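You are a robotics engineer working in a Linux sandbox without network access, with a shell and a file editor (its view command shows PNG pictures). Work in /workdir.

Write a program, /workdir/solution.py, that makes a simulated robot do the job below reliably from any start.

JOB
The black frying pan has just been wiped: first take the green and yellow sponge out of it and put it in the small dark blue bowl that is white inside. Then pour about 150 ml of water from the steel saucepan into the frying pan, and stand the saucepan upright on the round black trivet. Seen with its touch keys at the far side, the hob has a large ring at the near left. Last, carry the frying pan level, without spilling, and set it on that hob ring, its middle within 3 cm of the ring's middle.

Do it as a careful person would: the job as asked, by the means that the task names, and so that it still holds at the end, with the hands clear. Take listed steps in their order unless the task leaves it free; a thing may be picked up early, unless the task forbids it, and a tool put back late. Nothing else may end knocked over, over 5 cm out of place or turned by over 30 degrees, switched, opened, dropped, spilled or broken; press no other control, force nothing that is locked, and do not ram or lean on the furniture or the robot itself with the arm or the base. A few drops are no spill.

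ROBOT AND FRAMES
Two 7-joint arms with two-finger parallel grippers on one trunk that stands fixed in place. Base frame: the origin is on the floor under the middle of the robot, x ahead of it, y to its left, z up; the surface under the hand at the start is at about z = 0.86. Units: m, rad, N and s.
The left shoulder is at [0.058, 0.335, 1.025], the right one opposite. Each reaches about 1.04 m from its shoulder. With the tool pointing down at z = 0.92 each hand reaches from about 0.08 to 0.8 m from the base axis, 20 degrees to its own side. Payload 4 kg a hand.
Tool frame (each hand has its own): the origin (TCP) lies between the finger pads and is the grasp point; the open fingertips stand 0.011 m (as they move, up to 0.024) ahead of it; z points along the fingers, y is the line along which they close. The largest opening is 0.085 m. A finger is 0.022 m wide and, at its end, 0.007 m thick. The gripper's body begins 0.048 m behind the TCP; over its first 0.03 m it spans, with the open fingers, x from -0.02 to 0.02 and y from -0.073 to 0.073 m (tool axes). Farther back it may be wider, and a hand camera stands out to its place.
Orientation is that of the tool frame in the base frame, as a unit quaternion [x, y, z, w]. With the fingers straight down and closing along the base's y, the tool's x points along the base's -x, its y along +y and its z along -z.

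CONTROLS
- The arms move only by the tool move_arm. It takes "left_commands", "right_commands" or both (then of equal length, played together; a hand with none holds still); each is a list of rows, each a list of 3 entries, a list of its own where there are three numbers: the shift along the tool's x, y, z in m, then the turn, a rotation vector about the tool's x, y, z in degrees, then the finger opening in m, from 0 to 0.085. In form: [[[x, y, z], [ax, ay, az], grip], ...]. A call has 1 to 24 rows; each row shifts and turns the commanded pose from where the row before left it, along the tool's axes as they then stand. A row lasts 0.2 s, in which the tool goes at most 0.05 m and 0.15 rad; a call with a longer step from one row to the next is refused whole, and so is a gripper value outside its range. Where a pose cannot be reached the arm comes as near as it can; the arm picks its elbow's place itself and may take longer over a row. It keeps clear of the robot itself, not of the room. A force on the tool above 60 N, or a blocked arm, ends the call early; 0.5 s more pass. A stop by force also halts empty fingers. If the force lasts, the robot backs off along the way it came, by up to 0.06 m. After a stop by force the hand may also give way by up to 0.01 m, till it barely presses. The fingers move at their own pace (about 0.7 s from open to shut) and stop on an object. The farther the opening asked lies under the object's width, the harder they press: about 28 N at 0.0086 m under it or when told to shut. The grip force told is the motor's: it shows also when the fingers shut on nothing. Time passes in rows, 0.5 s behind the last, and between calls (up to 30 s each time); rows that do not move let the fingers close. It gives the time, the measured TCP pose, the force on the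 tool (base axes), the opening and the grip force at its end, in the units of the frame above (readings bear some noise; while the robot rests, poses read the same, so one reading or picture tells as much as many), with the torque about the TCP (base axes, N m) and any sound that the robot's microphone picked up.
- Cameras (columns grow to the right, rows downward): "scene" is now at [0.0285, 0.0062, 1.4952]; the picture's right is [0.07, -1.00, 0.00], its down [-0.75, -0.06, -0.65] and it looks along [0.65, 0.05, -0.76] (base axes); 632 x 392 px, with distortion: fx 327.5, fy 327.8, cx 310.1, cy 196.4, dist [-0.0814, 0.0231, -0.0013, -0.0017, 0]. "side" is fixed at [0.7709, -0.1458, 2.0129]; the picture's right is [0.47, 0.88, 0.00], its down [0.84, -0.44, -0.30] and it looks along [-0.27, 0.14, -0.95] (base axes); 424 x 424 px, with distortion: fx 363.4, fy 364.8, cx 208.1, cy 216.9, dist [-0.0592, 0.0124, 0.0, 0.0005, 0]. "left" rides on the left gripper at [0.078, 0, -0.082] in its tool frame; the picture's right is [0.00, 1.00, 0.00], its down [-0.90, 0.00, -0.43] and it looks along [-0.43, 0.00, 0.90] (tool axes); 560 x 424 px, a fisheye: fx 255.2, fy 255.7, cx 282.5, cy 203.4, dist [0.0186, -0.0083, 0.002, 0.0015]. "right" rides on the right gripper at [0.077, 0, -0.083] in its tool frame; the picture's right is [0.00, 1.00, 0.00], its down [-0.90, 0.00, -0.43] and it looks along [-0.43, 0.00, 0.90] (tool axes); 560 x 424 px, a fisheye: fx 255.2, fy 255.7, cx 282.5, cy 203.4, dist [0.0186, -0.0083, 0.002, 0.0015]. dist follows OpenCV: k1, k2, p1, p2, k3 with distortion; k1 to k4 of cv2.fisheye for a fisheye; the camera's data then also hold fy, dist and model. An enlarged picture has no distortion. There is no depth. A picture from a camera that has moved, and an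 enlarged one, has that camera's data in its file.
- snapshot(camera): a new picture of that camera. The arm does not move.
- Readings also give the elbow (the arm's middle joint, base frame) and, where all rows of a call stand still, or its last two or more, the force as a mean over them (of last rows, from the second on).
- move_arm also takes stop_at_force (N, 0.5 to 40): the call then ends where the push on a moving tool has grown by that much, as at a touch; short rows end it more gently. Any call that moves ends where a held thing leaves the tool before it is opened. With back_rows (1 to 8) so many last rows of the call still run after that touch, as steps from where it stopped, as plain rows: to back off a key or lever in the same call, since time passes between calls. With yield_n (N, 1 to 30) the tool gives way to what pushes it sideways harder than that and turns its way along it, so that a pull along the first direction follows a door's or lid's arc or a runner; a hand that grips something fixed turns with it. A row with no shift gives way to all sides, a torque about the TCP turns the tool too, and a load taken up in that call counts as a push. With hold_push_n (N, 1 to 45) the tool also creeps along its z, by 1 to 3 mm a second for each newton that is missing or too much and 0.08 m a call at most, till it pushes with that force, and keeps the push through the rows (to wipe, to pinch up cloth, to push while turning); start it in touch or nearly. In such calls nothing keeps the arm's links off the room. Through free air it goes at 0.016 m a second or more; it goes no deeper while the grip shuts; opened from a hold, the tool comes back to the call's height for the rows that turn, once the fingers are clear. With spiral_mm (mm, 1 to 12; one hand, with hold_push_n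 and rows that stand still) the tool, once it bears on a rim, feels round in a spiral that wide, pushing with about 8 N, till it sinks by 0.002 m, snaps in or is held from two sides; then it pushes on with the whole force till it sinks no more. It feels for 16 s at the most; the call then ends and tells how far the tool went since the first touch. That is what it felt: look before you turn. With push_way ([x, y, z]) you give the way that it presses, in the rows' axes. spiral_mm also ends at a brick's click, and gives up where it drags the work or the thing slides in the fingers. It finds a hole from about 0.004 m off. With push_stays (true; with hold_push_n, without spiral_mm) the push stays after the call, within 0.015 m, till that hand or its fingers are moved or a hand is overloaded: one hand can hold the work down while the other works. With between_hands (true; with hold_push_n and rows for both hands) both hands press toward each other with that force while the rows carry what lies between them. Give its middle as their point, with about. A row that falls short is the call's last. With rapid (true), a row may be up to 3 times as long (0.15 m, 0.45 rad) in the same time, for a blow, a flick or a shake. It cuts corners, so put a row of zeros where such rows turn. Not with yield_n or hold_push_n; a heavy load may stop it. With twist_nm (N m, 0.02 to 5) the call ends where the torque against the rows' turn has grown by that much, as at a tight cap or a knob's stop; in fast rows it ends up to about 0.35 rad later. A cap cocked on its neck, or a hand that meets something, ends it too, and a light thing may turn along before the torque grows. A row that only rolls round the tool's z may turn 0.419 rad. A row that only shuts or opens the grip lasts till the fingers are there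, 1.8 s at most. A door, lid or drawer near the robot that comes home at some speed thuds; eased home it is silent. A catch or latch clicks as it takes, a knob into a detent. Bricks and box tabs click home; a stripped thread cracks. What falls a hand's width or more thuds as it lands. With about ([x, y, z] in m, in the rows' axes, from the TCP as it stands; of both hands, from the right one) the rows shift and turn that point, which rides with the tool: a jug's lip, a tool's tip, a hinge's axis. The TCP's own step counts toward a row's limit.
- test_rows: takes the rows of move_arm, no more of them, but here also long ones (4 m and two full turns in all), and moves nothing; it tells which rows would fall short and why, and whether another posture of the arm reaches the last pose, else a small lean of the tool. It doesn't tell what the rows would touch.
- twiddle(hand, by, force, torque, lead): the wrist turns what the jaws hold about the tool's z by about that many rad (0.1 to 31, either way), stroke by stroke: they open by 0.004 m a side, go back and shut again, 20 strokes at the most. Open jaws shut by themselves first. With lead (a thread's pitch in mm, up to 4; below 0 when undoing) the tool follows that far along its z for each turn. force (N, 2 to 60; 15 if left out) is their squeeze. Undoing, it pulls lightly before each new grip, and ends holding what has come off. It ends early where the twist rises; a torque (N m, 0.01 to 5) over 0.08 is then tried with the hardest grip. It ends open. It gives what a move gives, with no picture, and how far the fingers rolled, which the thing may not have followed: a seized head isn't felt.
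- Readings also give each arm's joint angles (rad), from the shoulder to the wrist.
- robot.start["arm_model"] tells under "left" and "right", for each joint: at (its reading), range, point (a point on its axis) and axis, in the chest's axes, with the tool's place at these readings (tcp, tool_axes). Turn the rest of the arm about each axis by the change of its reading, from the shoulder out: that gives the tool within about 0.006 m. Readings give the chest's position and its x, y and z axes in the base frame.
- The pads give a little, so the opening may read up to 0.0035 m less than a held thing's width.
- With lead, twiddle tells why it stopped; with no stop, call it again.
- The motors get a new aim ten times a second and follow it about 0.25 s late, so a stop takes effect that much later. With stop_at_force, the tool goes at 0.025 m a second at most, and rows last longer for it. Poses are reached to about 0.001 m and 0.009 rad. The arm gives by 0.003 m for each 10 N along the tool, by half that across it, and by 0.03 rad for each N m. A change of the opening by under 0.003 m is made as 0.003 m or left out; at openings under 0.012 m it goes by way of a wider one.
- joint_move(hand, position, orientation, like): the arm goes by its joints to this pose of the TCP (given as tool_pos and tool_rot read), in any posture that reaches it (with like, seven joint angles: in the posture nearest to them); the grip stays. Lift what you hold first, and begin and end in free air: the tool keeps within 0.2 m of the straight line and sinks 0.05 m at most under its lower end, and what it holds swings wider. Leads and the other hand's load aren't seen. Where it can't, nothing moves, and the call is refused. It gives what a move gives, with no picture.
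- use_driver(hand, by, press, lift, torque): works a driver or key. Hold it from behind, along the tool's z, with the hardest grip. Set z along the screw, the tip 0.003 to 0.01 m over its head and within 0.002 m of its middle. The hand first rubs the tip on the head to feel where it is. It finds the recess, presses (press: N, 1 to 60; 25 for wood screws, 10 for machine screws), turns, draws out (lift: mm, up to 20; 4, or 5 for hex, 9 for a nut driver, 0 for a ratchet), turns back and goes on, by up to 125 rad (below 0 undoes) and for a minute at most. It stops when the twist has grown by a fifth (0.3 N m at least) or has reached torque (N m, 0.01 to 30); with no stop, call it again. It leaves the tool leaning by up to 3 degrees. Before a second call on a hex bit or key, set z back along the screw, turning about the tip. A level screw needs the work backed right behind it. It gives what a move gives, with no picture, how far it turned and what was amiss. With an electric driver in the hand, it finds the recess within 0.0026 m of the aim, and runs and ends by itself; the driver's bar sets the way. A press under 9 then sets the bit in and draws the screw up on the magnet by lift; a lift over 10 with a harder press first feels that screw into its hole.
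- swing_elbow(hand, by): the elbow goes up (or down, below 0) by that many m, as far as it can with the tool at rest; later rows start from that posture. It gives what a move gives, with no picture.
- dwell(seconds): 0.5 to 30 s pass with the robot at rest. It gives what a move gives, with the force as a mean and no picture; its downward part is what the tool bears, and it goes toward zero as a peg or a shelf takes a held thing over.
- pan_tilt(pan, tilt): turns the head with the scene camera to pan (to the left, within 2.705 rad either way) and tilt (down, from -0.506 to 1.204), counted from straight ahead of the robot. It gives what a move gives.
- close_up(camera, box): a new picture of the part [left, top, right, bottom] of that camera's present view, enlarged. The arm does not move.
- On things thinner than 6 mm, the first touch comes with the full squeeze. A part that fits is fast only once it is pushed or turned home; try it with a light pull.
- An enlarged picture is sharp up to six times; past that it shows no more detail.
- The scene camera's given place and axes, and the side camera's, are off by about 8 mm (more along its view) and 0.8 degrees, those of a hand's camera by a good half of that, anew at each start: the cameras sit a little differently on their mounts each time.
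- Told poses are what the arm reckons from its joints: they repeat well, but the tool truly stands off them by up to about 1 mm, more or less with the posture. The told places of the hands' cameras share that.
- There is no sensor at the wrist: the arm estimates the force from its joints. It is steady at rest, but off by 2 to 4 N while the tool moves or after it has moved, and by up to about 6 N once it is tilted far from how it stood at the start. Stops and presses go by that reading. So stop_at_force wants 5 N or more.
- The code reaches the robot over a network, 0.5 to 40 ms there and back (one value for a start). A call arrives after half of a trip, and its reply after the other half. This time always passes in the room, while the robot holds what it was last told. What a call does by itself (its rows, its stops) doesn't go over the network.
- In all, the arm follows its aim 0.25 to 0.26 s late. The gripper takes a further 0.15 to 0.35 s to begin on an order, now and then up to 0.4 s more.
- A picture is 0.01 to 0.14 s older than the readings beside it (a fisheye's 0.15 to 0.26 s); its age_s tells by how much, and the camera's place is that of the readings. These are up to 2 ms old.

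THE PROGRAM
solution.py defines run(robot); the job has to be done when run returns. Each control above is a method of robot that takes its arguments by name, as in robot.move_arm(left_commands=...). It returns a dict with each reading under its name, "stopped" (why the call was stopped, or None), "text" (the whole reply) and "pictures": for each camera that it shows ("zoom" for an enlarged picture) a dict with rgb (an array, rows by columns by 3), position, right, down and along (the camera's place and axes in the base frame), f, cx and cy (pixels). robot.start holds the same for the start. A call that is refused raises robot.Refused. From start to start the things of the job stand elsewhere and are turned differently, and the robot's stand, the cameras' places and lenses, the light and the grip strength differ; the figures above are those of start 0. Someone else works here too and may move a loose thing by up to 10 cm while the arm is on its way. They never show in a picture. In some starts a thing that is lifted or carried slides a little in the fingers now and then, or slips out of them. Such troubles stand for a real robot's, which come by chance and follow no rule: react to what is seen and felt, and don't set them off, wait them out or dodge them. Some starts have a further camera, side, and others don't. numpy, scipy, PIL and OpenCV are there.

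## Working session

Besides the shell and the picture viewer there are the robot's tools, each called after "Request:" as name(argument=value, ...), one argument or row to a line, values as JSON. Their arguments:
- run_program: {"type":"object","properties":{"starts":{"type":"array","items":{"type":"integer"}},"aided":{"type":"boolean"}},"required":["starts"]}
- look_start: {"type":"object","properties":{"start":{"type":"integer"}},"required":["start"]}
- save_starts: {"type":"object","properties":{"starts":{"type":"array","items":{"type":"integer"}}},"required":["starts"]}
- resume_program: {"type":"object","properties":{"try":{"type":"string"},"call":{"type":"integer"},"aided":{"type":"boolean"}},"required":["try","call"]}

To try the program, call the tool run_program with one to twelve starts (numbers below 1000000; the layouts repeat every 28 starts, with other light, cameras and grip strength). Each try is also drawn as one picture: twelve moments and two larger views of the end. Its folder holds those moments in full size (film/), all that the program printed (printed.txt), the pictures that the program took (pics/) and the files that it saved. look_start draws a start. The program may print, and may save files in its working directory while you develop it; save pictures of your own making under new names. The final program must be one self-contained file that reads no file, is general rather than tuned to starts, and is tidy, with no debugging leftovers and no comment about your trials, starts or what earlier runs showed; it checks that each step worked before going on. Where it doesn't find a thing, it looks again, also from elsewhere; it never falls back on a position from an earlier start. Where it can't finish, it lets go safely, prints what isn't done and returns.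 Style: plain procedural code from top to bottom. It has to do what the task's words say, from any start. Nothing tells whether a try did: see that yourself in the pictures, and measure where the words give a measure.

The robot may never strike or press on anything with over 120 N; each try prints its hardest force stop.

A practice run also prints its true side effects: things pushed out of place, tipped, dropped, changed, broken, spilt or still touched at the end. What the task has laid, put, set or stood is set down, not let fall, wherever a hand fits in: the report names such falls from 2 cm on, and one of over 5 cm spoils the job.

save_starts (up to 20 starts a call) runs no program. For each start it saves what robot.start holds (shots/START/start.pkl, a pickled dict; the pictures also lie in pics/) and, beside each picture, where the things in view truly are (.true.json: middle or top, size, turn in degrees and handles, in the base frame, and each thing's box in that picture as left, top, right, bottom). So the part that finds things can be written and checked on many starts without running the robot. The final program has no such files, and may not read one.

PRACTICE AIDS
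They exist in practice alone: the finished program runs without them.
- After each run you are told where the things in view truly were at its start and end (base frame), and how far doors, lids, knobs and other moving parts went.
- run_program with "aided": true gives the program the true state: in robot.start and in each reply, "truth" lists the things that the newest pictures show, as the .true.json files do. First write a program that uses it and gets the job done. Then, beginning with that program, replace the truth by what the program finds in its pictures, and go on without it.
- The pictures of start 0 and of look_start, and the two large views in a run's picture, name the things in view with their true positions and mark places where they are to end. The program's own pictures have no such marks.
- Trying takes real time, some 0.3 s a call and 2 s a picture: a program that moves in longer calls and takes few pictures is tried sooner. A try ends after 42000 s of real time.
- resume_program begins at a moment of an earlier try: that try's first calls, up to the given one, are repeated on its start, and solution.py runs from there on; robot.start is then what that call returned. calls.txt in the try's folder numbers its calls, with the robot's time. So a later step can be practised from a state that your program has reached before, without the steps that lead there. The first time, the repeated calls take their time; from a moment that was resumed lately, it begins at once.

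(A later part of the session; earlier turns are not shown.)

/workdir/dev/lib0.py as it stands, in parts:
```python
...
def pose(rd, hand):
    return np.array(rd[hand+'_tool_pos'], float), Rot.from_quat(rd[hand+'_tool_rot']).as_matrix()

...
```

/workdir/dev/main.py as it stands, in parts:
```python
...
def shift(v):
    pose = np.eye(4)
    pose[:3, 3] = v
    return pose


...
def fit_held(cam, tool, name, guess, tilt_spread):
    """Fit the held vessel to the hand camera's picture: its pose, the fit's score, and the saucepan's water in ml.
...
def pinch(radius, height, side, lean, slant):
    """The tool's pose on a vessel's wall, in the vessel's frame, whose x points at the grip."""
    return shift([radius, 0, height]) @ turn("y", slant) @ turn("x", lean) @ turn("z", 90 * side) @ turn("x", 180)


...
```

Request:
run_program(
  starts=[152,153,154,155,156,157,158,159,160,161,162,163],
)

```text
start 152: the program ran to its end; ended at 419 s after 204 calls; force stops 0; side effects: none; picture: runs/044_start152/film.png
truly, at the start (base frame, m): sponge middle [0.546, 0.025, 0.886]; navy flowered bowl middle [0.838, -0.31, 0.89], turned 108.0 degrees; saucepan middle [0.54, -0.353, 0.909], turned -90.0 degrees; frying pan middle [0.571, 0.095, 0.903], turned 70.0 degrees; trivet top [0.251, -0.328, 0.878], turned 87.0 degrees; hob back right ring top [0.348, 0.32, 0.866], turned 90.0 degrees; trivet middle [0.251, -0.328, 0.869], turned 87.0 degrees
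truly, at the end (base frame, m): sponge middle [0.849, -0.308, 0.914]; navy flowered bowl middle [0.838, -0.31, 0.89], turned 108.0 degrees; saucepan middle [0.328, -0.36, 0.927], turned -24.0 degrees; frying pan middle [0.367, 0.395, 0.903], turned 83.0 degrees; trivet top [0.251, -0.328, 0.878], turned 87.0 degrees; hob back right ring top [0.348, 0.32, 0.866], turned 90.0 degrees; meat pie middle [0.397, -0.742, 0.881], turned 90.0 degrees; pastry brush middle [0.23, -0.667, 0.869], turned 90.0 degrees; meat pie middle [0.398, -0.522, 0.881], turned 90.0 degrees; flour bag middle [0.477, -0.971, 0.946], turned 134.0 degrees; glass bowl middle [0.65, -0.85, 0.887], turned 90.0 degrees
truly, parts that move: hob power key slides from 0 (shut) to 2 (open) mm: -0 at the start, -0 to -0 on the way, -0 at the end; hob minus key slides from 0 (shut) to 2 (open) mm: -0 at the start, -0 to -0 on the way, -0 at the end; hob plus key slides from 0 (shut) to 2 (open) mm: -0 at the start, -0 to -0 on the way, -0 at the end; hob one zone key slides from 0 (shut) to 2 (open) mm: -0 at the start, -0 to -0 on the way, -0 at the end; hob two zone key slides from 0 (shut) to 2 (open) mm: -0 at the start, -0 to -0 on the way, -0 at the end; hob three zone key slides from 0 (shut) to 2 (open) mm: -0 at the start, -0 to -0 on the way, -0 at the end; hob four zone key slides from 0 (shut) to 2 (open) mm: -0 at the start, -0 to -0 on the way, -0 at the end
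While pouring the water: the saucepan has slid too far in the fingers.
Poured 154 ml.
While setting the frying pan on the ring: the frying pan is not in the fingers.
The job is done.

start 153: the program ran to its end; ended at 331 s after 157 calls; force stops 0; side effects: none; picture: runs/044_start153/film.png
truly, at the start (base frame, m): sponge middle [0.596, 0.024, 0.886]; navy flowered bowl middle [0.881, -0.2, 0.89], turned -109.0 degrees; saucepan middle [0.59, -0.353, 0.909], turned -90.0 degrees; frying pan middle [0.621, 0.095, 0.903], turned 70.0 degrees; trivet top [0.334, -0.251, 0.878], turned 104.0 degrees; hob back right ring top [0.398, 0.32, 0.866], turned 90.0 degrees; trivet middle [0.334, -0.251, 0.869], turned 104.0 degrees; hob plus key middle [0.764, 0.122, 0.866], slid to -0.0 (shut 0.0, open 0.002); hob minus key middle [0.764, 0.082, 0.866], slid to -0.0 (shut 0.0, open 0.002); hob one zone key middle [0.764, 0.182, 0.866], slid to -0.0 (shut 0.0, open 0.002); hob two zone key middle [0.764, 0.222, 0.866], slid to -0.0 (shut 0.0, open 0.002)
truly, at the end (base frame, m): sponge middle [0.891, -0.208, 0.915]; navy flowered bowl middle [0.881, -0.2, 0.89], turned -109.0 degrees; saucepan middle [0.407, -0.278, 0.927], turned -23.0 degrees; frying pan middle [0.424, 0.392, 0.903], turned 73.0 degrees; trivet top [0.334, -0.251, 0.878], turned 104.0 degrees; hob back right ring top [0.398, 0.32, 0.866], turned 90.0 degrees; meat pie middle [0.447, -0.742, 0.881], turned 90.0 degrees; pastry brush middle [0.28, -0.667, 0.869], turned 90.0 degrees; meat pie middle [0.448, -0.522, 0.881], turned 90.0 degrees; flour bag middle [0.527, -0.971, 0.946], turned 134.0 degrees
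truly, parts that move: hob plus key slides from 0 (shut) to 2 (open) mm: -0 at the start, -0 to -0 on the way, -0 at the end; hob minus key slides from 0 (shut) to 2 (open) mm: -0 at the start, -0 to -0 on the way, -0 at the end; hob one zone key slides from 0 (shut) to 2 (open) mm: -0 at the start, -0 to -0 on the way, -0 at the end; hob two zone key slides from 0 (shut) to 2 (open) mm: -0 at the start, -0 to -0 on the way, -0 at the end; hob power key slides from 0 (shut) to 2 (open) mm: -0 at the start, -0 to -0 on the way, -0 at the end; hob three zone key slides from 0 (shut) to 2 (open) mm: -0 at the start, -0 to -0 on the way, -0 at the end; hob four zone key slides from 0 (shut) to 2 (open) mm: -0 at the start, -0 to -0 on the way, -0 at the end
Poured 157 ml.
The job is done.

start 154: the program ran to its end; ended at 300 s after 148 calls; force stops 0; side effects: none; picture: runs/044_start154/film.png
truly, at the start (base frame, m): sponge middle [0.546, 0.074, 0.886]; navy flowered bowl middle [0.958, -0.259, 0.89], turned 35.0 degrees; saucepan middle [0.54, -0.303, 0.909], turned -90.0 degrees; frying pan middle [0.571, 0.145, 0.903], turned 70.0 degrees; trivet top [0.286, -0.211, 0.878], turned 114.0 degrees; hob back right ring top [0.348, 0.37, 0.866], turned 90.0 degrees; trivet middle [0.286, -0.211, 0.869], turned 114.0 degrees; hob plus key middle [0.714, 0.172, 0.866], slid to -0.0 (shut 0.0, open 0.002); hob minus key middle [0.714, 0.132, 0.866], slid to -0.0 (shut 0.0, open 0.002); hob one zone key middle [0.714, 0.232, 0.866], slid to -0.0 (shut 0.0, open 0.002); hob power key middle [0.714, 0.092, 0.866], slid to -0.0 (shut 0.0, open 0.002); hob two zone key middle [0.714, 0.272, 0.866], slid to -0.0 (shut 0.0, open 0.002);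 meat pie middle [0.398, -0.472, 0.881], turned 90.0 degrees; hob three zone key middle [0.714, 0.312, 0.866], slid to -0.0 (shut 0.0, open 0.002); hob four zone key middle [0.714, 0.352, 0.866], slid to -0.0 (shut 0.0, open 0.002)
truly, at the end (base frame, m): sponge middle [0.97, -0.258, 0.914]; navy flowered bowl middle [0.958, -0.259, 0.89], turned 35.0 degrees; saucepan middle [0.36, -0.236, 0.927], turned -24.0 degrees; frying pan middle [0.375, 0.444, 0.903], turned 71.0 degrees; trivet top [0.286, -0.211, 0.878], turned 114.0 degrees; hob back right ring top [0.348, 0.37, 0.866], turned 90.0 degrees; meat pie middle [0.397, -0.692, 0.881], turned 90.0 degrees; flour bag middle [0.477, -0.921, 0.946], turned 134.0 degrees; pastry brush middle [0.23, -0.617, 0.869], turned 90.0 degrees; meat pie middle [0.398, -0.472, 0.881], turned 90.0 degrees; glass bowl middle [0.65, -0.8, 0.887], turned 90.0 degrees; dough ball middle [0.438, -1.033, 0.884]
truly, parts that move: hob plus key slides from 0 (shut) to 2 (open) mm: -0 at the start, -0 to -0 on the way, -0 at the end; hob minus key slides from 0 (shut) to 2 (open) mm: -0 at the start, -0 to -0 on the way, -0 at the end; hob one zone key slides from 0 (shut) to 2 (open) mm: -0 at the start, -0 to -0 on the way, -0 at the end; hob power key slides from 0 (shut) to 2 (open) mm: -0 at the start, -0 to -0 on the way, -0 at the end; hob two zone key slides from 0 (shut) to 2 (open) mm: -0 at the start, -0 to -0 on the way, -0 at the end; hob three zone key slides from 0 (shut) to 2 (open) mm: -0 at the start, -0 to -0 on the way, -0 at the end; hob four zone key slides from 0 (shut) to 2 (open) mm: -0 at the start, -0 to -0 on the way, -0 at the end
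Poured 155 ml.
The job is done.

start 155: the program ran to its end; ended at 303 s after 146 calls; force stops 0; side effects: none; picture: runs/044_start155/film.png
truly, at the start (base frame, m): sponge middle [0.596, 0.025, 0.886]; navy flowered bowl middle [0.902, -0.013, 0.89], turned 105.0 degrees; saucepan middle [0.766, -0.364, 0.909], turned -7.0 degrees; frying pan middle [0.621, 0.095, 0.903], turned 70.0 degrees; trivet top [0.379, -0.312, 0.878], turned 160.0 degrees; hob back right ring top [0.398, 0.32, 0.866], turned 90.0 degrees; trivet middle [0.379, -0.312, 0.869], turned 160.0 degrees
truly, at the end (base frame, m): sponge middle [0.914, -0.008, 0.915]; navy flowered bowl middle [0.902, -0.013, 0.89], turned 105.0 degrees; saucepan middle [0.458, -0.343, 0.927], turned -25.0 degrees; frying pan middle [0.426, 0.394, 0.903], turned 77.0 degrees; trivet top [0.379, -0.312, 0.878], turned 160.0 degrees; hob back right ring top [0.398, 0.32, 0.866], turned 90.0 degrees; meat pie middle [0.447, -0.742, 0.881], turned 90.0 degrees; pastry brush middle [0.28, -0.667, 0.869], turned 90.0 degrees; meat pie middle [0.448, -0.522, 0.881], turned 90.0 degrees; flour bag middle [0.527, -0.971, 0.946], turned 134.0 degrees
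truly, parts that move: hob power key slides from 0 (shut) to 2 (open) mm: -0 at the start, -0 to -0 on the way, -0 at the end; hob minus key slides from 0 (shut) to 2 (open) mm: -0 at the start, -0 to -0 on the way, -0 at the end; hob plus key slides from 0 (shut) to 2 (open) mm: -0 at the start, -0 to -0 on the way, -0 at the end; hob one zone key slides from 0 (shut) to 2 (open) mm: -0 at the start, -0 to -0 on the way, -0 at the end; hob two zone key slides from 0 (shut) to 2 (open) mm: -0 at the start, -0 to -0 on the way, -0 at the end; hob three zone key slides from 0 (shut) to 2 (open) mm: -0 at the start, -0 to -0 on the way, -0 at the end; hob four zone key slides from 0 (shut) to 2 (open) mm: -0 at the start, -0 to -0 on the way, -0 at the end
Poured 232 ml.
The job is done.

start 156: the program ran to its end; ended at 300 s after 144 calls; force stops 0; side effects: none; picture: runs/044_start156/film.png
truly, at the start (base frame, m): sponge middle [0.596, 0.025, 0.886]; navy flowered bowl middle [0.901, -0.066, 0.89], turned -31.0 degrees; saucepan middle [0.649, -0.267, 0.909], turned 2.0 degrees; frying pan middle [0.621, 0.095, 0.903], turned 70.0 degrees; trivet top [0.327, -0.282, 0.878], turned 91.0 degrees; hob back right ring top [0.398, 0.32, 0.866], turned 90.0 degrees; trivet middle [0.327, -0.282, 0.869], turned 91.0 degrees; hob plus key middle [0.764, 0.122, 0.866], slid to -0.0 (shut 0.0, open 0.002); hob one zone key middle [0.764, 0.182, 0.866], slid to -0.0 (shut 0.0, open 0.002); hob minus key middle [0.764, 0.082, 0.866], slid to -0.0 (shut 0.0, open 0.002); hob two zone key middle [0.764, 0.222, 0.866], slid to -0.0 (shut 0.0, open 0.002); hob power key middle [0.764, 0.042, 0.866], slid to -0.0 (shut 0.0, open 0.002); hob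 three zone key middle [0.764, 0.262, 0.866], slid to -0.0 (shut 0.0, open 0.002); hob four zone key middle [0.764, 0.302, 0.866], slid to -0.0 (shut 0.0, open 0.002)
truly, at the end (base frame, m): sponge middle [0.912, -0.071, 0.915]; navy flowered bowl middle [0.901, -0.066, 0.89], turned -31.0 degrees; saucepan middle [0.405, -0.316, 0.927], turned -24.0 degrees; frying pan middle [0.424, 0.392, 0.903], turned 70.0 degrees; trivet top [0.327, -0.282, 0.878], turned 91.0 degrees; hob back right ring top [0.398, 0.32, 0.866], turned 90.0 degrees; meat pie middle [0.447, -0.742, 0.881], turned 90.0 degrees; pastry brush middle [0.28, -0.667, 0.869], turned 90.0 degrees; meat pie middle [0.448, -0.522, 0.881], turned 90.0 degrees; flour bag middle [0.527, -0.971, 0.946], turned 134.0 degrees
truly, parts that move: hob plus key slides from 0 (shut) to 2 (open) mm: -0 at the start, -0 to -0 on the way, -0 at the end; hob one zone key slides from 0 (shut) to 2 (open) mm: -0 at the start, -0 to -0 on the way, -0 at the end; hob minus key slides from 0 (shut) to 2 (open) mm: -0 at the start, -0 to -0 on the way, -0 at the end; hob two zone key slides from 0 (shut) to 2 (open) mm: -0 at the start, -0 to -0 on the way, -0 at the end; hob power key slides from 0 (shut) to 2 (open) mm: -0 at the start, -0 to -0 on the way, -0 at the end; hob three zone key slides from 0 (shut) to 2 (open) mm: -0 at the start, -0 to -0 on the way, -0 at the end; hob four zone key slides from 0 (shut) to 2 (open) mm: -0 at the start, -0 to -0 on the way, -0 at the end
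Poured 149 ml.
The job is done.

start 157: the program ran to its end; ended at 309 s after 156 calls; force stops 0; side effects: none; picture: runs/044_start157/film.png
truly, at the start (base frame, m): sponge middle [0.596, 0.024, 0.886]; navy flowered bowl middle [0.944, -0.29, 0.89], turned -146.0 degrees; saucepan middle [0.59, -0.353, 0.909], turned -90.0 degrees; frying pan middle [0.621, 0.095, 0.903], turned 70.0 degrees; trivet top [0.314, -0.254, 0.878], turned 9.0 degrees; hob back right ring top [0.398, 0.32, 0.866], turned 90.0 degrees; trivet middle [0.314, -0.254, 0.869], turned 9.0 degrees; meat pie middle [0.448, -0.522, 0.881], turned 90.0 degrees
truly, at the end (base frame, m): sponge middle [0.954, -0.289, 0.914]; navy flowered bowl middle [0.944, -0.29, 0.89], turned -146.0 degrees; saucepan middle [0.392, -0.293, 0.927], turned -25.0 degrees; frying pan middle [0.43, 0.398, 0.903], turned 75.0 degrees; trivet top [0.314, -0.254, 0.878], turned 9.0 degrees; hob back right ring top [0.398, 0.32, 0.866], turned 90.0 degrees; meat pie middle [0.447, -0.742, 0.881], turned 90.0 degrees; pastry brush middle [0.28, -0.667, 0.869], turned 90.0 degrees; meat pie middle [0.448, -0.522, 0.881], turned 90.0 degrees; flour bag middle [0.527, -0.971, 0.946], turned 134.0 degrees
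truly, parts that move: hob plus key slides from 0 (shut) to 2 (open) mm: -0 at the start, -0 to -0 on the way, -0 at the end; hob one zone key slides from 0 (shut) to 2 (open) mm: -0 at the start, -0 to -0 on the way, -0 at the end; hob two zone key slides from 0 (shut) to 2 (open) mm: -0 at the start, -0 to -0 on the way, -0 at the end; hob three zone key slides from 0 (shut) to 2 (open) mm: -0 at the start, -0 to -0 on the way, -0 at the end; hob four zone key slides from 0 (shut) to 2 (open) mm: -0 at the start, -0 to -0 on the way, -0 at the end; hob power key slides from 0 (shut) to 2 (open) mm: -0 at the start, -0 to -0 on the way, -0 at the end; hob minus key slides from 0 (shut) to 2 (open) mm: -0 at the start, -0 to -0 on the way, -0 at the end
Poured 154 ml.
The job is done.

start 158: the program ran to its end; ended at 413 s after 201 calls; force stops 0; side effects: none; picture: runs/044_start158/film.png
truly, at the start (base frame, m): sponge middle [0.546, 0.074, 0.886]; navy flowered bowl middle [0.933, -0.044, 0.89], turned 180.0 degrees; saucepan middle [0.735, -0.36, 0.909], turned 6.0 degrees; frying pan middle [0.571, 0.145, 0.903], turned 70.0 degrees; trivet top [0.295, -0.217, 0.878], turned 143.0 degrees; hob back right ring top [0.348, 0.37, 0.866], turned 90.0 degrees; trivet middle [0.295, -0.217, 0.869], turned 143.0 degrees; meat pie middle [0.398, -0.472, 0.881], turned 90.0 degrees
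truly, at the end (base frame, m): sponge middle [0.945, -0.05, 0.915]; navy flowered bowl middle [0.933, -0.044, 0.89], turned 180.0 degrees; saucepan middle [0.378, -0.247, 0.927], turned -23.0 degrees; frying pan middle [0.374, 0.428, 0.903], turned 65.0 degrees; trivet top [0.295, -0.217, 0.878], turned 143.0 degrees; hob back right ring top [0.348, 0.37, 0.866], turned 90.0 degrees; meat pie middle [0.397, -0.692, 0.881], turned 90.0 degrees; flour bag middle [0.477, -0.921, 0.946], turned 134.0 degrees; pastry brush middle [0.23, -0.617, 0.869], turned 90.0 degrees; meat pie middle [0.398, -0.472, 0.881], turned 90.0 degrees; glass bowl middle [0.65, -0.8, 0.887], turned 90.0 degrees; dough ball middle [0.438, -1.033, 0.884]
truly, parts that move: hob power key slides from 0 (shut) to 2 (open) mm: -0 at the start, -0 to -0 on the way, -0 at the end; hob minus key slides from 0 (shut) to 2 (open) mm: -0 at the start, -0 to -0 on the way, -0 at the end; hob plus key slides from 0 (shut) to 2 (open) mm: -0 at the start, -0 to -0 on the way, -0 at the end; hob one zone key slides from 0 (shut) to 2 (open) mm: -0 at the start, -0 to -0 on the way, -0 at the end; hob two zone key slides from 0 (shut) to 2 (open) mm: -0 at the start, -0 to -0 on the way, -0 at the end; hob three zone key slides from 0 (shut) to 2 (open) mm: -0 at the start, -0 to -0 on the way, -0 at the end; hob four zone key slides from 0 (shut) to 2 (open) mm: -0 at the start, -0 to -0 on the way, -0 at the end
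While pouring the water: the saucepan has slid too far in the fingers.
Poured 137 ml.
The job is done.

start 159: the program ran to its end; ended at 333 s after 158 calls; force stops 0; side effects: none; picture: runs/044_start159/film.png
truly, at the start (base frame, m): sponge middle [0.596, 0.025, 0.886]; navy flowered bowl middle [0.956, 0.006, 0.89], turned 116.0 degrees; saucepan middle [0.59, -0.353, 0.909], turned -90.0 degrees; frying pan middle [0.621, 0.095, 0.903], turned 70.0 degrees; trivet top [0.343, -0.289, 0.878], turned 48.0 degrees; hob back right ring top [0.398, 0.32, 0.866], turned 90.0 degrees; trivet middle [0.343, -0.289, 0.869], turned 48.0 degrees; meat pie middle [0.448, -0.522, 0.881], turned 90.0 degrees
truly, at the end (base frame, m): sponge middle [0.967, 0.002, 0.914]; navy flowered bowl middle [0.956, 0.006, 0.89], turned 116.0 degrees; saucepan middle [0.414, -0.317, 0.927], turned -26.0 degrees; frying pan middle [0.424, 0.387, 0.903], turned 70.0 degrees; trivet top [0.343, -0.289, 0.878], turned 48.0 degrees; hob back right ring top [0.398, 0.32, 0.866], turned 90.0 degrees; meat pie middle [0.447, -0.742, 0.881], turned 90.0 degrees; pastry brush middle [0.28, -0.667, 0.869], turned 90.0 degrees; meat pie middle [0.448, -0.522, 0.881], turned 90.0 degrees; flour bag middle [0.527, -0.971, 0.946], turned 134.0 degrees
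truly, parts that move: hob power key slides from 0 (shut) to 2 (open) mm: -0 at the start, -0 to -0 on the way, -0 at the end; hob minus key slides from 0 (shut) to 2 (open) mm: -0 at the start, -0 to -0 on the way, -0 at the end; hob plus key slides from 0 (shut) to 2 (open) mm: -0 at the start, -0 to -0 on the way, -0 at the end; hob one zone key slides from 0 (shut) to 2 (open) mm: -0 at the start, -0 to -0 on the way, -0 at the end; hob two zone key slides from 0 (shut) to 2 (open) mm: -0 at the start, -0 to -0 on the way, -0 at the end; hob three zone key slides from 0 (shut) to 2 (open) mm: -0 at the start, -0 to -0 on the way, -0 at the end; hob four zone key slides from 0 (shut) to 2 (open) mm: -0 at the start, -0 to -0 on the way, -0 at the end
Poured 183 ml.
The job is done.

start 160: the program ran to its end; ended at 315 s after 149 calls; force stops 0; side effects: none; picture: runs/044_start160/film.png
truly, at the start (base frame, m): sponge middle [0.596, 0.074, 0.886]; navy flowered bowl middle [0.961, 0.093, 0.89], turned 30.0 degrees; saucepan middle [0.773, -0.37, 0.909], turned -18.0 degrees; frying pan middle [0.621, 0.145, 0.903], turned 70.0 degrees; trivet top [0.452, -0.222, 0.878], turned -165.0 degrees; hob back right ring top [0.398, 0.37, 0.866], turned 90.0 degrees; trivet middle [0.452, -0.222, 0.869], turned -165.0 degrees; hob plus key middle [0.764, 0.172, 0.866], slid to -0.0 (shut 0.0, open 0.002); hob one zone key middle [0.764, 0.232, 0.866], slid to -0.0 (shut 0.0, open 0.002); hob minus key middle [0.764, 0.132, 0.866], slid to -0.0 (shut 0.0, open 0.002); hob two zone key middle [0.764, 0.272, 0.866], slid to -0.0 (shut 0.0, open 0.002); hob three zone key middle [0.764, 0.312, 0.866], slid to -0.0 (shut 0.0, open 0.002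)
truly, at the end (base frame, m): sponge middle [0.973, 0.09, 0.915]; navy flowered bowl middle [0.961, 0.093, 0.89], turned 30.0 degrees; saucepan middle [0.524, -0.266, 0.927], turned -25.0 degrees; frying pan middle [0.428, 0.454, 0.903], turned 77.0 degrees; trivet top [0.452, -0.222, 0.878], turned -165.0 degrees; hob back right ring top [0.398, 0.37, 0.866], turned 90.0 degrees; meat pie middle [0.447, -0.692, 0.881], turned 90.0 degrees; pastry brush middle [0.28, -0.617, 0.869], turned 90.0 degrees; flour bag middle [0.527, -0.921, 0.946], turned 134.0 degrees; meat pie middle [0.448, -0.472, 0.881], turned 90.0 degrees; dough ball middle [0.488, -1.033, 0.884]
truly, parts that move: hob plus key slides from 0 (shut) to 2 (open) mm: -0 at the start, -0 to -0 on the way, -0 at the end; hob one zone key slides from 0 (shut) to 2 (open) mm: -0 at the start, -0 to -0 on the way, -0 at the end; hob minus key slides from 0 (shut) to 2 (open) mm: -0 at the start, -0 to -0 on the way, -0 at the end; hob two zone key slides from 0 (shut) to 2 (open) mm: -0 at the start, -0 to -0 on the way, -0 at the end; hob three zone key slides from 0 (shut) to 2 (open) mm: -0 at the start, -0 to -0 on the way, -0 at the end; hob four zone key slides from 0 (shut) to 2 (open) mm: -0 at the start, -0 to -0 on the way, -0 at the end; hob power key slides from 0 (shut) to 2 (open) mm: -0 at the start, -0 to -0 on the way, -0 at the end
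Poured 160 ml.
The job is done.

start 161: the program ran to its end; ended at 369 s after 177 calls; force stops 0; side effects: none; picture: runs/044_start161/film.png
truly, at the start (base frame, m): sponge middle [0.596, -0.025, 0.886]; navy flowered bowl middle [0.981, -0.223, 0.89], turned -170.0 degrees; saucepan middle [0.59, -0.403, 0.909], turned -90.0 degrees; frying pan middle [0.621, 0.045, 0.903], turned 70.0 degrees; trivet top [0.347, -0.324, 0.878], turned 138.0 degrees; hob back right ring top [0.398, 0.27, 0.866], turned 90.0 degrees; trivet middle [0.347, -0.324, 0.869], turned 138.0 degrees; meat pie middle [0.448, -0.572, 0.881], turned 90.0 degrees
truly, at the end (base frame, m): sponge middle [0.997, -0.222, 0.916]; navy flowered bowl middle [0.981, -0.223, 0.89], turned -170.0 degrees; saucepan middle [0.423, -0.367, 0.927], turned -27.0 degrees; frying pan middle [0.419, 0.347, 0.903], turned 75.0 degrees; trivet top [0.347, -0.324, 0.878], turned 138.0 degrees; hob back right ring top [0.398, 0.27, 0.866], turned 90.0 degrees; pastry brush middle [0.28, -0.717, 0.869], turned 90.0 degrees; meat pie middle [0.447, -0.792, 0.881], turned 90.0 degrees; meat pie middle [0.448, -0.572, 0.881], turned 90.0 degrees; flour bag middle [0.527, -1.021, 0.946], turned 134.0 degrees
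truly, parts that move: hob power key slides from 0 (shut) to 2 (open) mm: -0 at the start, -0 to -0 on the way, -0 at the end; hob minus key slides from 0 (shut) to 2 (open) mm: -0 at the start, -0 to -0 on the way, -0 at the end; hob plus key slides from 0 (shut) to 2 (open) mm: -0 at the start, -0 to -0 on the way, -0 at the end; hob one zone key slides from 0 (shut) to 2 (open) mm: -0 at the start, -0 to -0 on the way, -0 at the end; hob two zone key slides from 0 (shut) to 2 (open) mm: -0 at the start, -0 to -0 on the way, -0 at the end; hob three zone key slides from 0 (shut) to 2 (open) mm: -0 at the start, -0 to -0 on the way, -0 at the end; hob four zone key slides from 0 (shut) to 2 (open) mm: -0 at the start, -0 to -0 on the way, -0 at the end
Poured 157 ml.
While setting the frying pan on the ring: the frying pan has slid too far in the fingers.
The job is done.

start 162: the program ran to its end; ended at 304 s after 149 calls; force stops 0; side effects: none; picture: runs/044_start162/film.png
truly, at the start (base frame, m): sponge middle [0.596, 0.024, 0.886]; navy flowered bowl middle [0.978, -0.033, 0.89], turned 41.0 degrees; saucepan middle [0.752, -0.381, 0.909], turned 28.0 degrees; frying pan middle [0.621, 0.095, 0.903], turned 70.0 degrees; trivet top [0.311, -0.245, 0.878], turned 96.0 degrees; hob back right ring top [0.398, 0.32, 0.866], turned 90.0 degrees; trivet middle [0.311, -0.245, 0.869], turned 96.0 degrees; meat pie middle [0.448, -0.522, 0.881], turned 90.0 degrees; hob plus key middle [0.764, 0.122, 0.866], slid to -0.0 (shut 0.0, open 0.002); hob minus key middle [0.764, 0.082, 0.866], slid to -0.0 (shut 0.0, open 0.002); hob one zone key middle [0.764, 0.182, 0.866], slid to -0.0 (shut 0.0, open 0.002); hob two zone key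 middle [0.764, 0.222, 0.866], slid to -0.0 (shut 0.0, open 0.002); hob three zone key middle [0.764, 0.262, 0.866], slid to -0.0 (shut 0.0, open 0.002); hob four zone key middle [0.764, 0.302, 0.866], slid to -0.0 (shut 0.0, open 0.002)
truly, at the end (base frame, m): sponge middle [0.99, -0.029, 0.915]; navy flowered bowl middle [0.978, -0.033, 0.89], turned 41.0 degrees; saucepan middle [0.394, -0.274, 0.927], turned -23.0 degrees; frying pan middle [0.415, 0.381, 0.903], turned 74.0 degrees; trivet top [0.311, -0.245, 0.878], turned 96.0 degrees; hob back right ring top [0.398, 0.32, 0.866], turned 90.0 degrees; meat pie middle [0.447, -0.742, 0.881], turned 90.0 degrees; pastry brush middle [0.28, -0.667, 0.869], turned 90.0 degrees; meat pie middle [0.448, -0.522, 0.881], turned 90.0 degrees; flour bag middle [0.527, -0.971, 0.946], turned 134.0 degrees
truly, parts that move: hob plus key slides from 0 (shut) to 2 (open) mm: -0 at the start, -0 to -0 on the way, -0 at the end; hob minus key slides from 0 (shut) to 2 (open) mm: -0 at the start, -0 to -0 on the way, -0 at the end; hob one zone key slides from 0 (shut) to 2 (open) mm: -0 at the start, -0 to -0 on the way, -0 at the end; hob two zone key slides from 0 (shut) to 2 (open) mm: -0 at the start, -0 to -0 on the way, -0 at the end; hob three zone key slides from 0 (shut) to 2 (open) mm: -0 at the start, -0 to -0 on the way, -0 at the end; hob four zone key slides from 0 (shut) to 2 (open) mm: -0 at the start, -0 to -0 on the way, -0 at the end; hob power key slides from 0 (shut) to 2 (open) mm: -0 at the start, -0 to -0 on the way, -0 at the end
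Poured 144 ml.
The job is done.

start 163: the program ran to its end; ended at 304 s after 147 calls; force stops 0; side effects: none; picture: runs/044_start163/film.png
truly, at the start (base frame, m): sponge middle [0.596, 0.075, 0.886]; navy flowered bowl middle [0.832, -0.252, 0.89], turned -138.0 degrees; saucepan middle [0.59, -0.303, 0.909], turned -90.0 degrees; frying pan middle [0.621, 0.145, 0.903], turned 70.0 degrees; trivet top [0.354, -0.252, 0.878], turned 30.0 degrees; hob back right ring top [0.398, 0.37, 0.866], turned 90.0 degrees; trivet middle [0.354, -0.252, 0.869], turned 30.0 degrees; meat pie middle [0.448, -0.472, 0.881], turned 90.0 degrees; hob minus key middle [0.764, 0.132, 0.866], slid to -0.0 (shut 0.0, open 0.002); hob plus key middle [0.764, 0.172, 0.866], slid to -0.0 (shut 0.0, open 0.002); hob one zone key middle [0.764, 0.232, 0.866], slid to -0.0 (shut 0.0, open 0.002); hob two zone key middle [0.764, 0.272, 0.866], slid to -0.0 (shut 0.0, open 0.002); hob three zone key middle [0.764, 0.312, 0.866], slid to -0.0 (shut 0.0, open 0.002)
truly, at the end (base frame, m): sponge middle [0.843, -0.261, 0.915]; navy flowered bowl middle [0.832, -0.252, 0.89], turned -138.0 degrees; saucepan middle [0.433, -0.289, 0.927], turned -26.0 degrees; frying pan middle [0.426, 0.438, 0.903], turned 72.0 degrees; trivet top [0.354, -0.252, 0.878], turned 30.0 degrees; hob back right ring top [0.398, 0.37, 0.866], turned 90.0 degrees; meat pie middle [0.447, -0.692, 0.881], turned 90.0 degrees; pastry brush middle [0.28, -0.617, 0.869], turned 90.0 degrees; flour bag middle [0.527, -0.921, 0.946], turned 134.0 degrees; meat pie middle [0.448, -0.472, 0.881], turned 90.0 degrees; dough ball middle [0.488, -1.033, 0.884]
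truly, parts that move: hob minus key slides from 0 (shut) to 2 (open) mm: -0 at the start, -0 to -0 on the way, -0 at the end; hob plus key slides from 0 (shut) to 2 (open) mm: -0 at the start, -0 to -0 on the way, -0 at the end; hob one zone key slides from 0 (shut) to 2 (open) mm: -0 at the start, -0 to -0 on the way, -0 at the end; hob two zone key slides from 0 (shut) to 2 (open) mm: -0 at the start, -0 to -0 on the way, -0 at the end; hob three zone key slides from 0 (shut) to 2 (open) mm: -0 at the start, -0 to -0 on the way, -0 at the end; hob four zone key slides from 0 (shut) to 2 (open) mm: -0 at the start, -0 to -0 on the way, -0 at the end; hob power key slides from 0 (shut) to 2 (open) mm: -0 at the start, -0 to -0 on the way, -0 at the end
Poured 148 ml.
The job is done.
```

```bash
cd /workdir && cp solution.py dev/old/solution_044.py && ls runs/044_start155/pics | grep png | tr '\n' ' '; echo; sed -n 72,104p runs/044_start155/calls.txt | tr '\n' ';'; echo; cat $(ls runs/044_start155/pics/*right.json | tail -1) | tr -d ' \n' | cut -c1-700
```

```text
000_left.png 000_right.png 000_scene.png 000_side.png 006_scene.png 007_scene.png 009_scene.png 012_right.png 014_right.png 022_right.png 025_right.png 027_right.png 030_right.png 036_scene.png 038_scene.png 040_right.png 043_left.png 048_scene.png 051_left.png 053_left.png 057_left.png 061_left.png 065_left.png 069_right.png 071_right.png 075_right.png 078_right.png 082_right.png 085_right.png 089_right.png 093_left.png 096_right.png 101_right.png 105_right.png 114_right.png 116_right.png 124_scene.png 127_right.png 131_right.png 134_right.png 135_scene.png 140_right.png 148_left.png 152_left.png 155_left.png 158_left.png 162_left.png 165_left.png 174_left.png 
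72 146.5 s move_arm;73 147.5 s dwell;74 147.6 s snapshot;75 150.4 s move_arm;76 151.4 s dwell;77 151.5 s snapshot;78 156.5 s move_arm;79 160.3 s move_arm;80 161.8 s dwell;81 161.9 s snapshot;82 166.0 s move_arm;83 167.6 s dwell;84 167.6 s snapshot;85 172.9 s move_arm;86 177.2 s move_arm;87 182.2 s move_arm;88 184.2 s dwell;89 187.2 s move_arm;90 190.7 s dwell;91 190.7 s snapshot;92 193.0 s dwell;93 193.1 s snapshot;94 198.3 s move_arm;95 200.0 s move_arm;96 205.4 s move_arm;97 210.7 s move_arm;98 212.5 s move_arm;99 212.5 s snapshot;100 216.8 s move_arm;101 217.8 s dwell;102 217.9 s snapshot;103 223.1 s move_arm;104 224.1 s dwell;
{"position":[0.4478,-0.169,1.1055],"right":[0.9841,0.1696,-0.0532],"down":[0.1518,-0.6457,0.7484],"along":[0.0926,-0.7446,-0.6612],"f":255.2,"cx":282.5,"cy":203.4,"fy":255.7,"dist":[0.0186,-0.0083,0.002,0.0015],"model":"fisheye","age_s":0.207}
```

```bash
cd /workdir && cat > dev/mk044.py <<'E'
import sys,glob,json,pickle,numpy as np,cv2
sys.path.insert(0,'dev')
from main import *
from multiprocessing import Pool
def load(f):
    c={k:(np.array(v) if isinstance(v,list) else v) for k,v in json.load(open(f[:-3]+'json')).items()}; c['rgb']=cv2.imread(f)[...,::-1].copy(); return c
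def tool_of(c):
    M=np.array([[0,1,0],[-.9026,0,-.4305],[-.4305,0,.9026]]); R=Rotation.from_matrix(np.array([c['right'],c['down'],c['along']]).T@M).as_matrix()
    T=shift(c['position']-R@[.077,0,-.083]); T[:3,:3]=R; return T
def one(d):
    fs=sorted(glob.glob(d+'/pics/*.png')); n=[int(f.split('/')[-1][:3]) for f in fs]
    i=[i for i in range(3,len(fs)-1) if all('right' in f for f in fs[i-3:i+1]) and n[i]-n[i-1]==2 and 'scene' in fs[i+1]][-1]
    cams=[load(f) for f in fs[i-3:i+1]]; c=cams[0]; T=tool_of(c)
    opts=[T@np.linalg.inv(pinch(.0845,.068,s,l,0.6)) for s in (1,-1) for l in (0,-12,12,-24,24)]
    g=min(opts,key=lambda g:np.linalg.norm(g[2,:3]-[.469,0,.883])); hold=np.linalg.solve(g,T); out=[]
    for k,c in enumerate(cams):
        T=tool_of(c)
        if k==0: hold=np.linalg.solve(fit_held(c,T,'saucepan',g,.02)[0],T)
        g=T@np.linalg.inv(hold); pose,sc,ml=fit_held(c,T,'saucepan',g,.02); hold=np.linalg.solve(pose,T)
        out.append(dict(id='%s:%d'%(d[5:],k),cam=c,tool=T,guess=g,ml=ml,score=sc,tilt=np.degrees(np.arccos(pose[2,2])),z=hold[2,3],true=None))
    return out
if __name__=='__main__':
    R=Pool(4).map(one,sorted(glob.glob('runs/%s_*'%sys.argv[1])))
    for o in R: print(o[0]['id'],' | '.join('%.1f° z%.0f s%.2f %.0f'%(e['tilt'],1000*e['z'],e['score'],e['ml']) for e in o))
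    pickle.dump(sum(R,[]),open('dev/ml%s.pkl'%sys.argv[1],'wb'))
E
OMP_NUM_THREADS=1 python3 dev/mk044.py 044
sed -e "s#^D=.*#D=[d for d in pickle.load(open('dev/ml'+sys.argv[1][:3]+'.pkl','rb')) if d['id'] in sys.argv[1:]]#" dev/t20.py > dev/t21.py; python3 dev/t21.py 044_start155:0 044_start155:1 044_start155:2 044_start155:3
```

```text
multiprocessing.pool.RemoteTraceback: 
"""
Traceback (most recent call last):
  File "/workdir/dev/mk044.py", line 12, in one
    i=[i for i in range(3,len(fs)-1) if all('right' in f for f in fs[i-3:i+1]) and n[i]-n[i-1]==2 and 'scene' in fs[i+1]][-1]
      ~~~~~~~~~~~~~~~~~~~~~~~~~~~~~~~~~~~~~~~~~~~~~~~~~~~~~~~~~~~~~~~~~~~~~~~~~~~~~~~~~~~~~~~~~~~~~~~~~~~~~~~~~~~~~~~~~~~^^^^
IndexError: list index out of range
"""

The above exception was the direct cause of the following exception:

Traceback (most recent call last):
  File "/workdir/dev/mk044.py", line 23, in <module>
    R=Pool(4).map(one,sorted(glob.glob('runs/%s_*'%sys.argv[1])))
IndexError: list index out of range
Traceback (most recent call last):
  File "/workdir/dev/t21.py", line 4, in <module>
    D=[d for d in pickle.load(open('dev/ml'+sys.argv[1][:3]+'.pkl','rb')) if d['id'] in sys.argv[1:]]
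                              ~~~~^^^^^^^^^^^^^^^^^^^^^^^^^^^^^^^^^^^^^^
FileNotFoundError: [Errno 2] No such file or directory: 'dev/ml044.pkl'
```

View /workdir/dev/m.png

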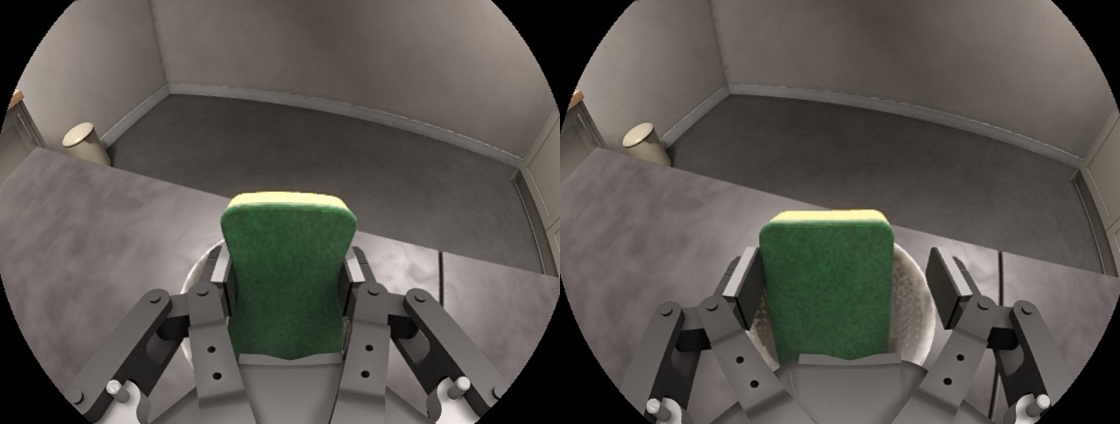

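```bash
cd /workdir && for s in 152 158 159 161; do ls runs/044_start$s/pics | grep png | sed 's/.png//; s/ight//; s/eft//; s/cene//; s/_//' | tail -n +24 | tr '\n' ' '; echo; done; python3 - <<'E'
p='dev/mk044.py'; s=open(p).read()
s=s.replace("and n[i]-n[i-1]==2 and 'scene' in fs[i+1]][-1]","and n[i]-n[i-1]==2 and n[i-1]-n[i-2]>5 and n[i-2]-n[i-3]<=5 and n[i]>85][0]")
open(p,'w').write(s)
E
OMP_NUM_THREADS=1 python3 dev/mk044.py 044 2>&1 | tail -12 && python3 dev/t21.py 044_start155:0 044_start155:1 044_start155:2 044_start155:3
```

```text
064r 068r 072r 087s 089l 092l 095l 099l 102l 106r 108r 111r 115r 118r 122r 125l 128r 133r 137r 145r 147r 156s 159r 162r 166r 169r 172r 173s 178r 196s 198l 200l 203l 211l 214l 217l 221l 224l 227l 236l 
069r 072r 075r 079r 083r 086r 090r 093r 097l 100r 105r 109r 131s 133l 135l 139l 141r 143r 147r 150r 153r 157l 160r 165r 168r 176r 179r 187s 190r 193r 197r 198s 203r 211l 214l 217l 221l 224l 227l 236l 
069r 071r 075r 078r 082r 086r 090r 093l 097r 102r 105r 114r 117r 120r 128r 130r 138s 141r 145r 148r 149s 154r 162l 165l 169l 172l 175l 179l 187l 
066l 070r 072r 076r 080r 084r 088r 091r 095l 098r 103r 107r 116r 118r 125s 128r 131r 135r 138r 139s 144r 152l 155l 159l 162l 165l 179s 181l 183l 187l 194l 198l 206l 

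The above exception was the direct cause of the following exception:

Traceback (most recent call last):
  File "/workdir/dev/mk044.py", line 23, in <module>
    R=Pool(4).map(one,sorted(glob.glob('runs/%s_*'%sys.argv[1])))
IndexError: list index out of rangeTraceback (most recent call last):
  File "/workdir/dev/t21.py", line 4, in <module>
    D=[d for d in pickle.load(open('dev/ml'+sys.argv[1][:3]+'.pkl','rb')) if d['id'] in sys.argv[1:]]
                              ~~~~^^^^^^^^^^^^^^^^^^^^^^^^^^^^^^^^^^^^^^
FileNotFoundError: [Errno 2] No such file or directory: 'dev/ml044.pkl'
```

```bash
cd /workdir && python3 - <<'E'
p='dev/mk044.py'; s=open(p).read()
a=s.index('def one'); b=s.index("if __name__")
s=s[:a]+'''def one(d):
    out=[]
    for f in sorted(glob.glob(d+'/pics/*right.png')):
        n=int(f.split('/')[-1][:3]); c=load(f); T=tool_of(c)
        if n<85 or abs(T[2,1])<.35 or T[2,3]<1.0: continue
        opts=[T@np.linalg.inv(pinch(.0845,.068,s,l,0.6)) for s in (1,-1) for l in (0,-12,12,-24,24)]
        g=min(opts,key=lambda g:np.linalg.norm(g[2,:3]-[.469,0,.883]))
        for _ in range(2): g=fit_held(c,T,'saucepan',g,.02)[0]
        pose,sc,ml=fit_held(c,T,'saucepan',g,.02); hold=np.linalg.solve(pose,T)
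        out.append(dict(id='%s:%d'%(d[5:],len(out)),cam=c,tool=T,guess=g,ml=ml,score=sc,tilt=np.degrees(np.arccos(pose[2,2])),z=hold[2,3],true=None))
    return out
'''+s[b:]
open(p,'w').write(s)
E
OMP_NUM_THREADS=1 python3 dev/mk044.py 044 2>&1 | tail -12 && python3 dev/t21.py 044_start155:0 044_start155:1 044_start155:2 044_start155:3
```

```text
044_start152:0 28.9° z71 s0.63 372 | 38.5° z73 s0.61 377 | 28.3° z74 s0.74 247 | 28.3° z73 s0.74 246
044_start153:0 28.2° z57 s0.57 373 | 39.4° z58 s0.45 382 | 28.3° z59 s0.67 274 | 28.3° z59 s0.66 275 | 45.2° z79 s0.29 133 | 28.6° z58 s0.69 248 | 28.7° z58 s0.69 248
044_start154:0 28.0° z82 s0.64 417 | 37.0° z83 s0.62 427 | 28.1° z83 s0.73 298 | 28.1° z83 s0.73 299
044_start155:0 26.2° z60 s0.38 371 | 34.2° z60 s0.37 388 | 28.2° z60 s0.43 242 | 28.8° z64 s0.42 300
044_start156:0 27.1° z76 s0.73 358 | 39.9° z76 s0.62 338 | 28.9° z75 s0.76 213 | 28.8° z75 s0.76 213
044_start157:0 27.9° z58 s0.53 372 | 38.5° z59 s0.48 386 | 28.6° z60 s0.62 259 | 28.5° z60 s0.62 260
044_start158:0 27.8° z62 s0.56 407 | 27.1° z65 s0.53 414 | 37.3° z64 s0.49 415 | 28.0° z65 s0.64 304 | 28.0° z65 s0.64 304
044_start159:0 32.3° z66 s0.54 439 | 26.1° z68 s0.62 345 | 26.2° z68 s0.62 345 | 40.4° z69 s0.54 326 | 29.6° z66 s0.64 283 | 29.4° z67 s0.63 283
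044_start160:0 28.7° z59 s0.48 371 | 38.0° z61 s0.50 412 | 28.9° z68 s0.72 263 | 28.9° z68 s0.72 264
044_start161:0 29.4° z73 s0.61 457 | 35.7° z73 s0.54 462 | 28.8° z72 s0.70 335 | 28.8° z72 s0.69 334
044_start162:0 29.7° z62 s0.59 384 | 38.4° z63 s0.54 386 | 29.2° z62 s0.67 264 | 28.9° z63 s0.67 265
044_start163:0 28.4° z69 s0.62 353 | 39.9° z71 s0.59 341 | 29.0° z69 s0.64 215 | 29.0° z69 s0.64 216
044_start155:0 371 None [-0.   0.1 -0.2 -1.4 -1.2 13.5  5.9 -1.3]
044_start155:1 388 None [ -0.2   0.1  -1.9 -19.  -14.6  10.    4.9   2.5]
044_start155:2 242 None [ 0.1 -0.  -0.5 -3.1 -0.5  2.8  6.8  1.1]
044_start155:3 300 None [-0.1 -0.   0.   0.1 -0.5  7.   5.3  0.5]
```

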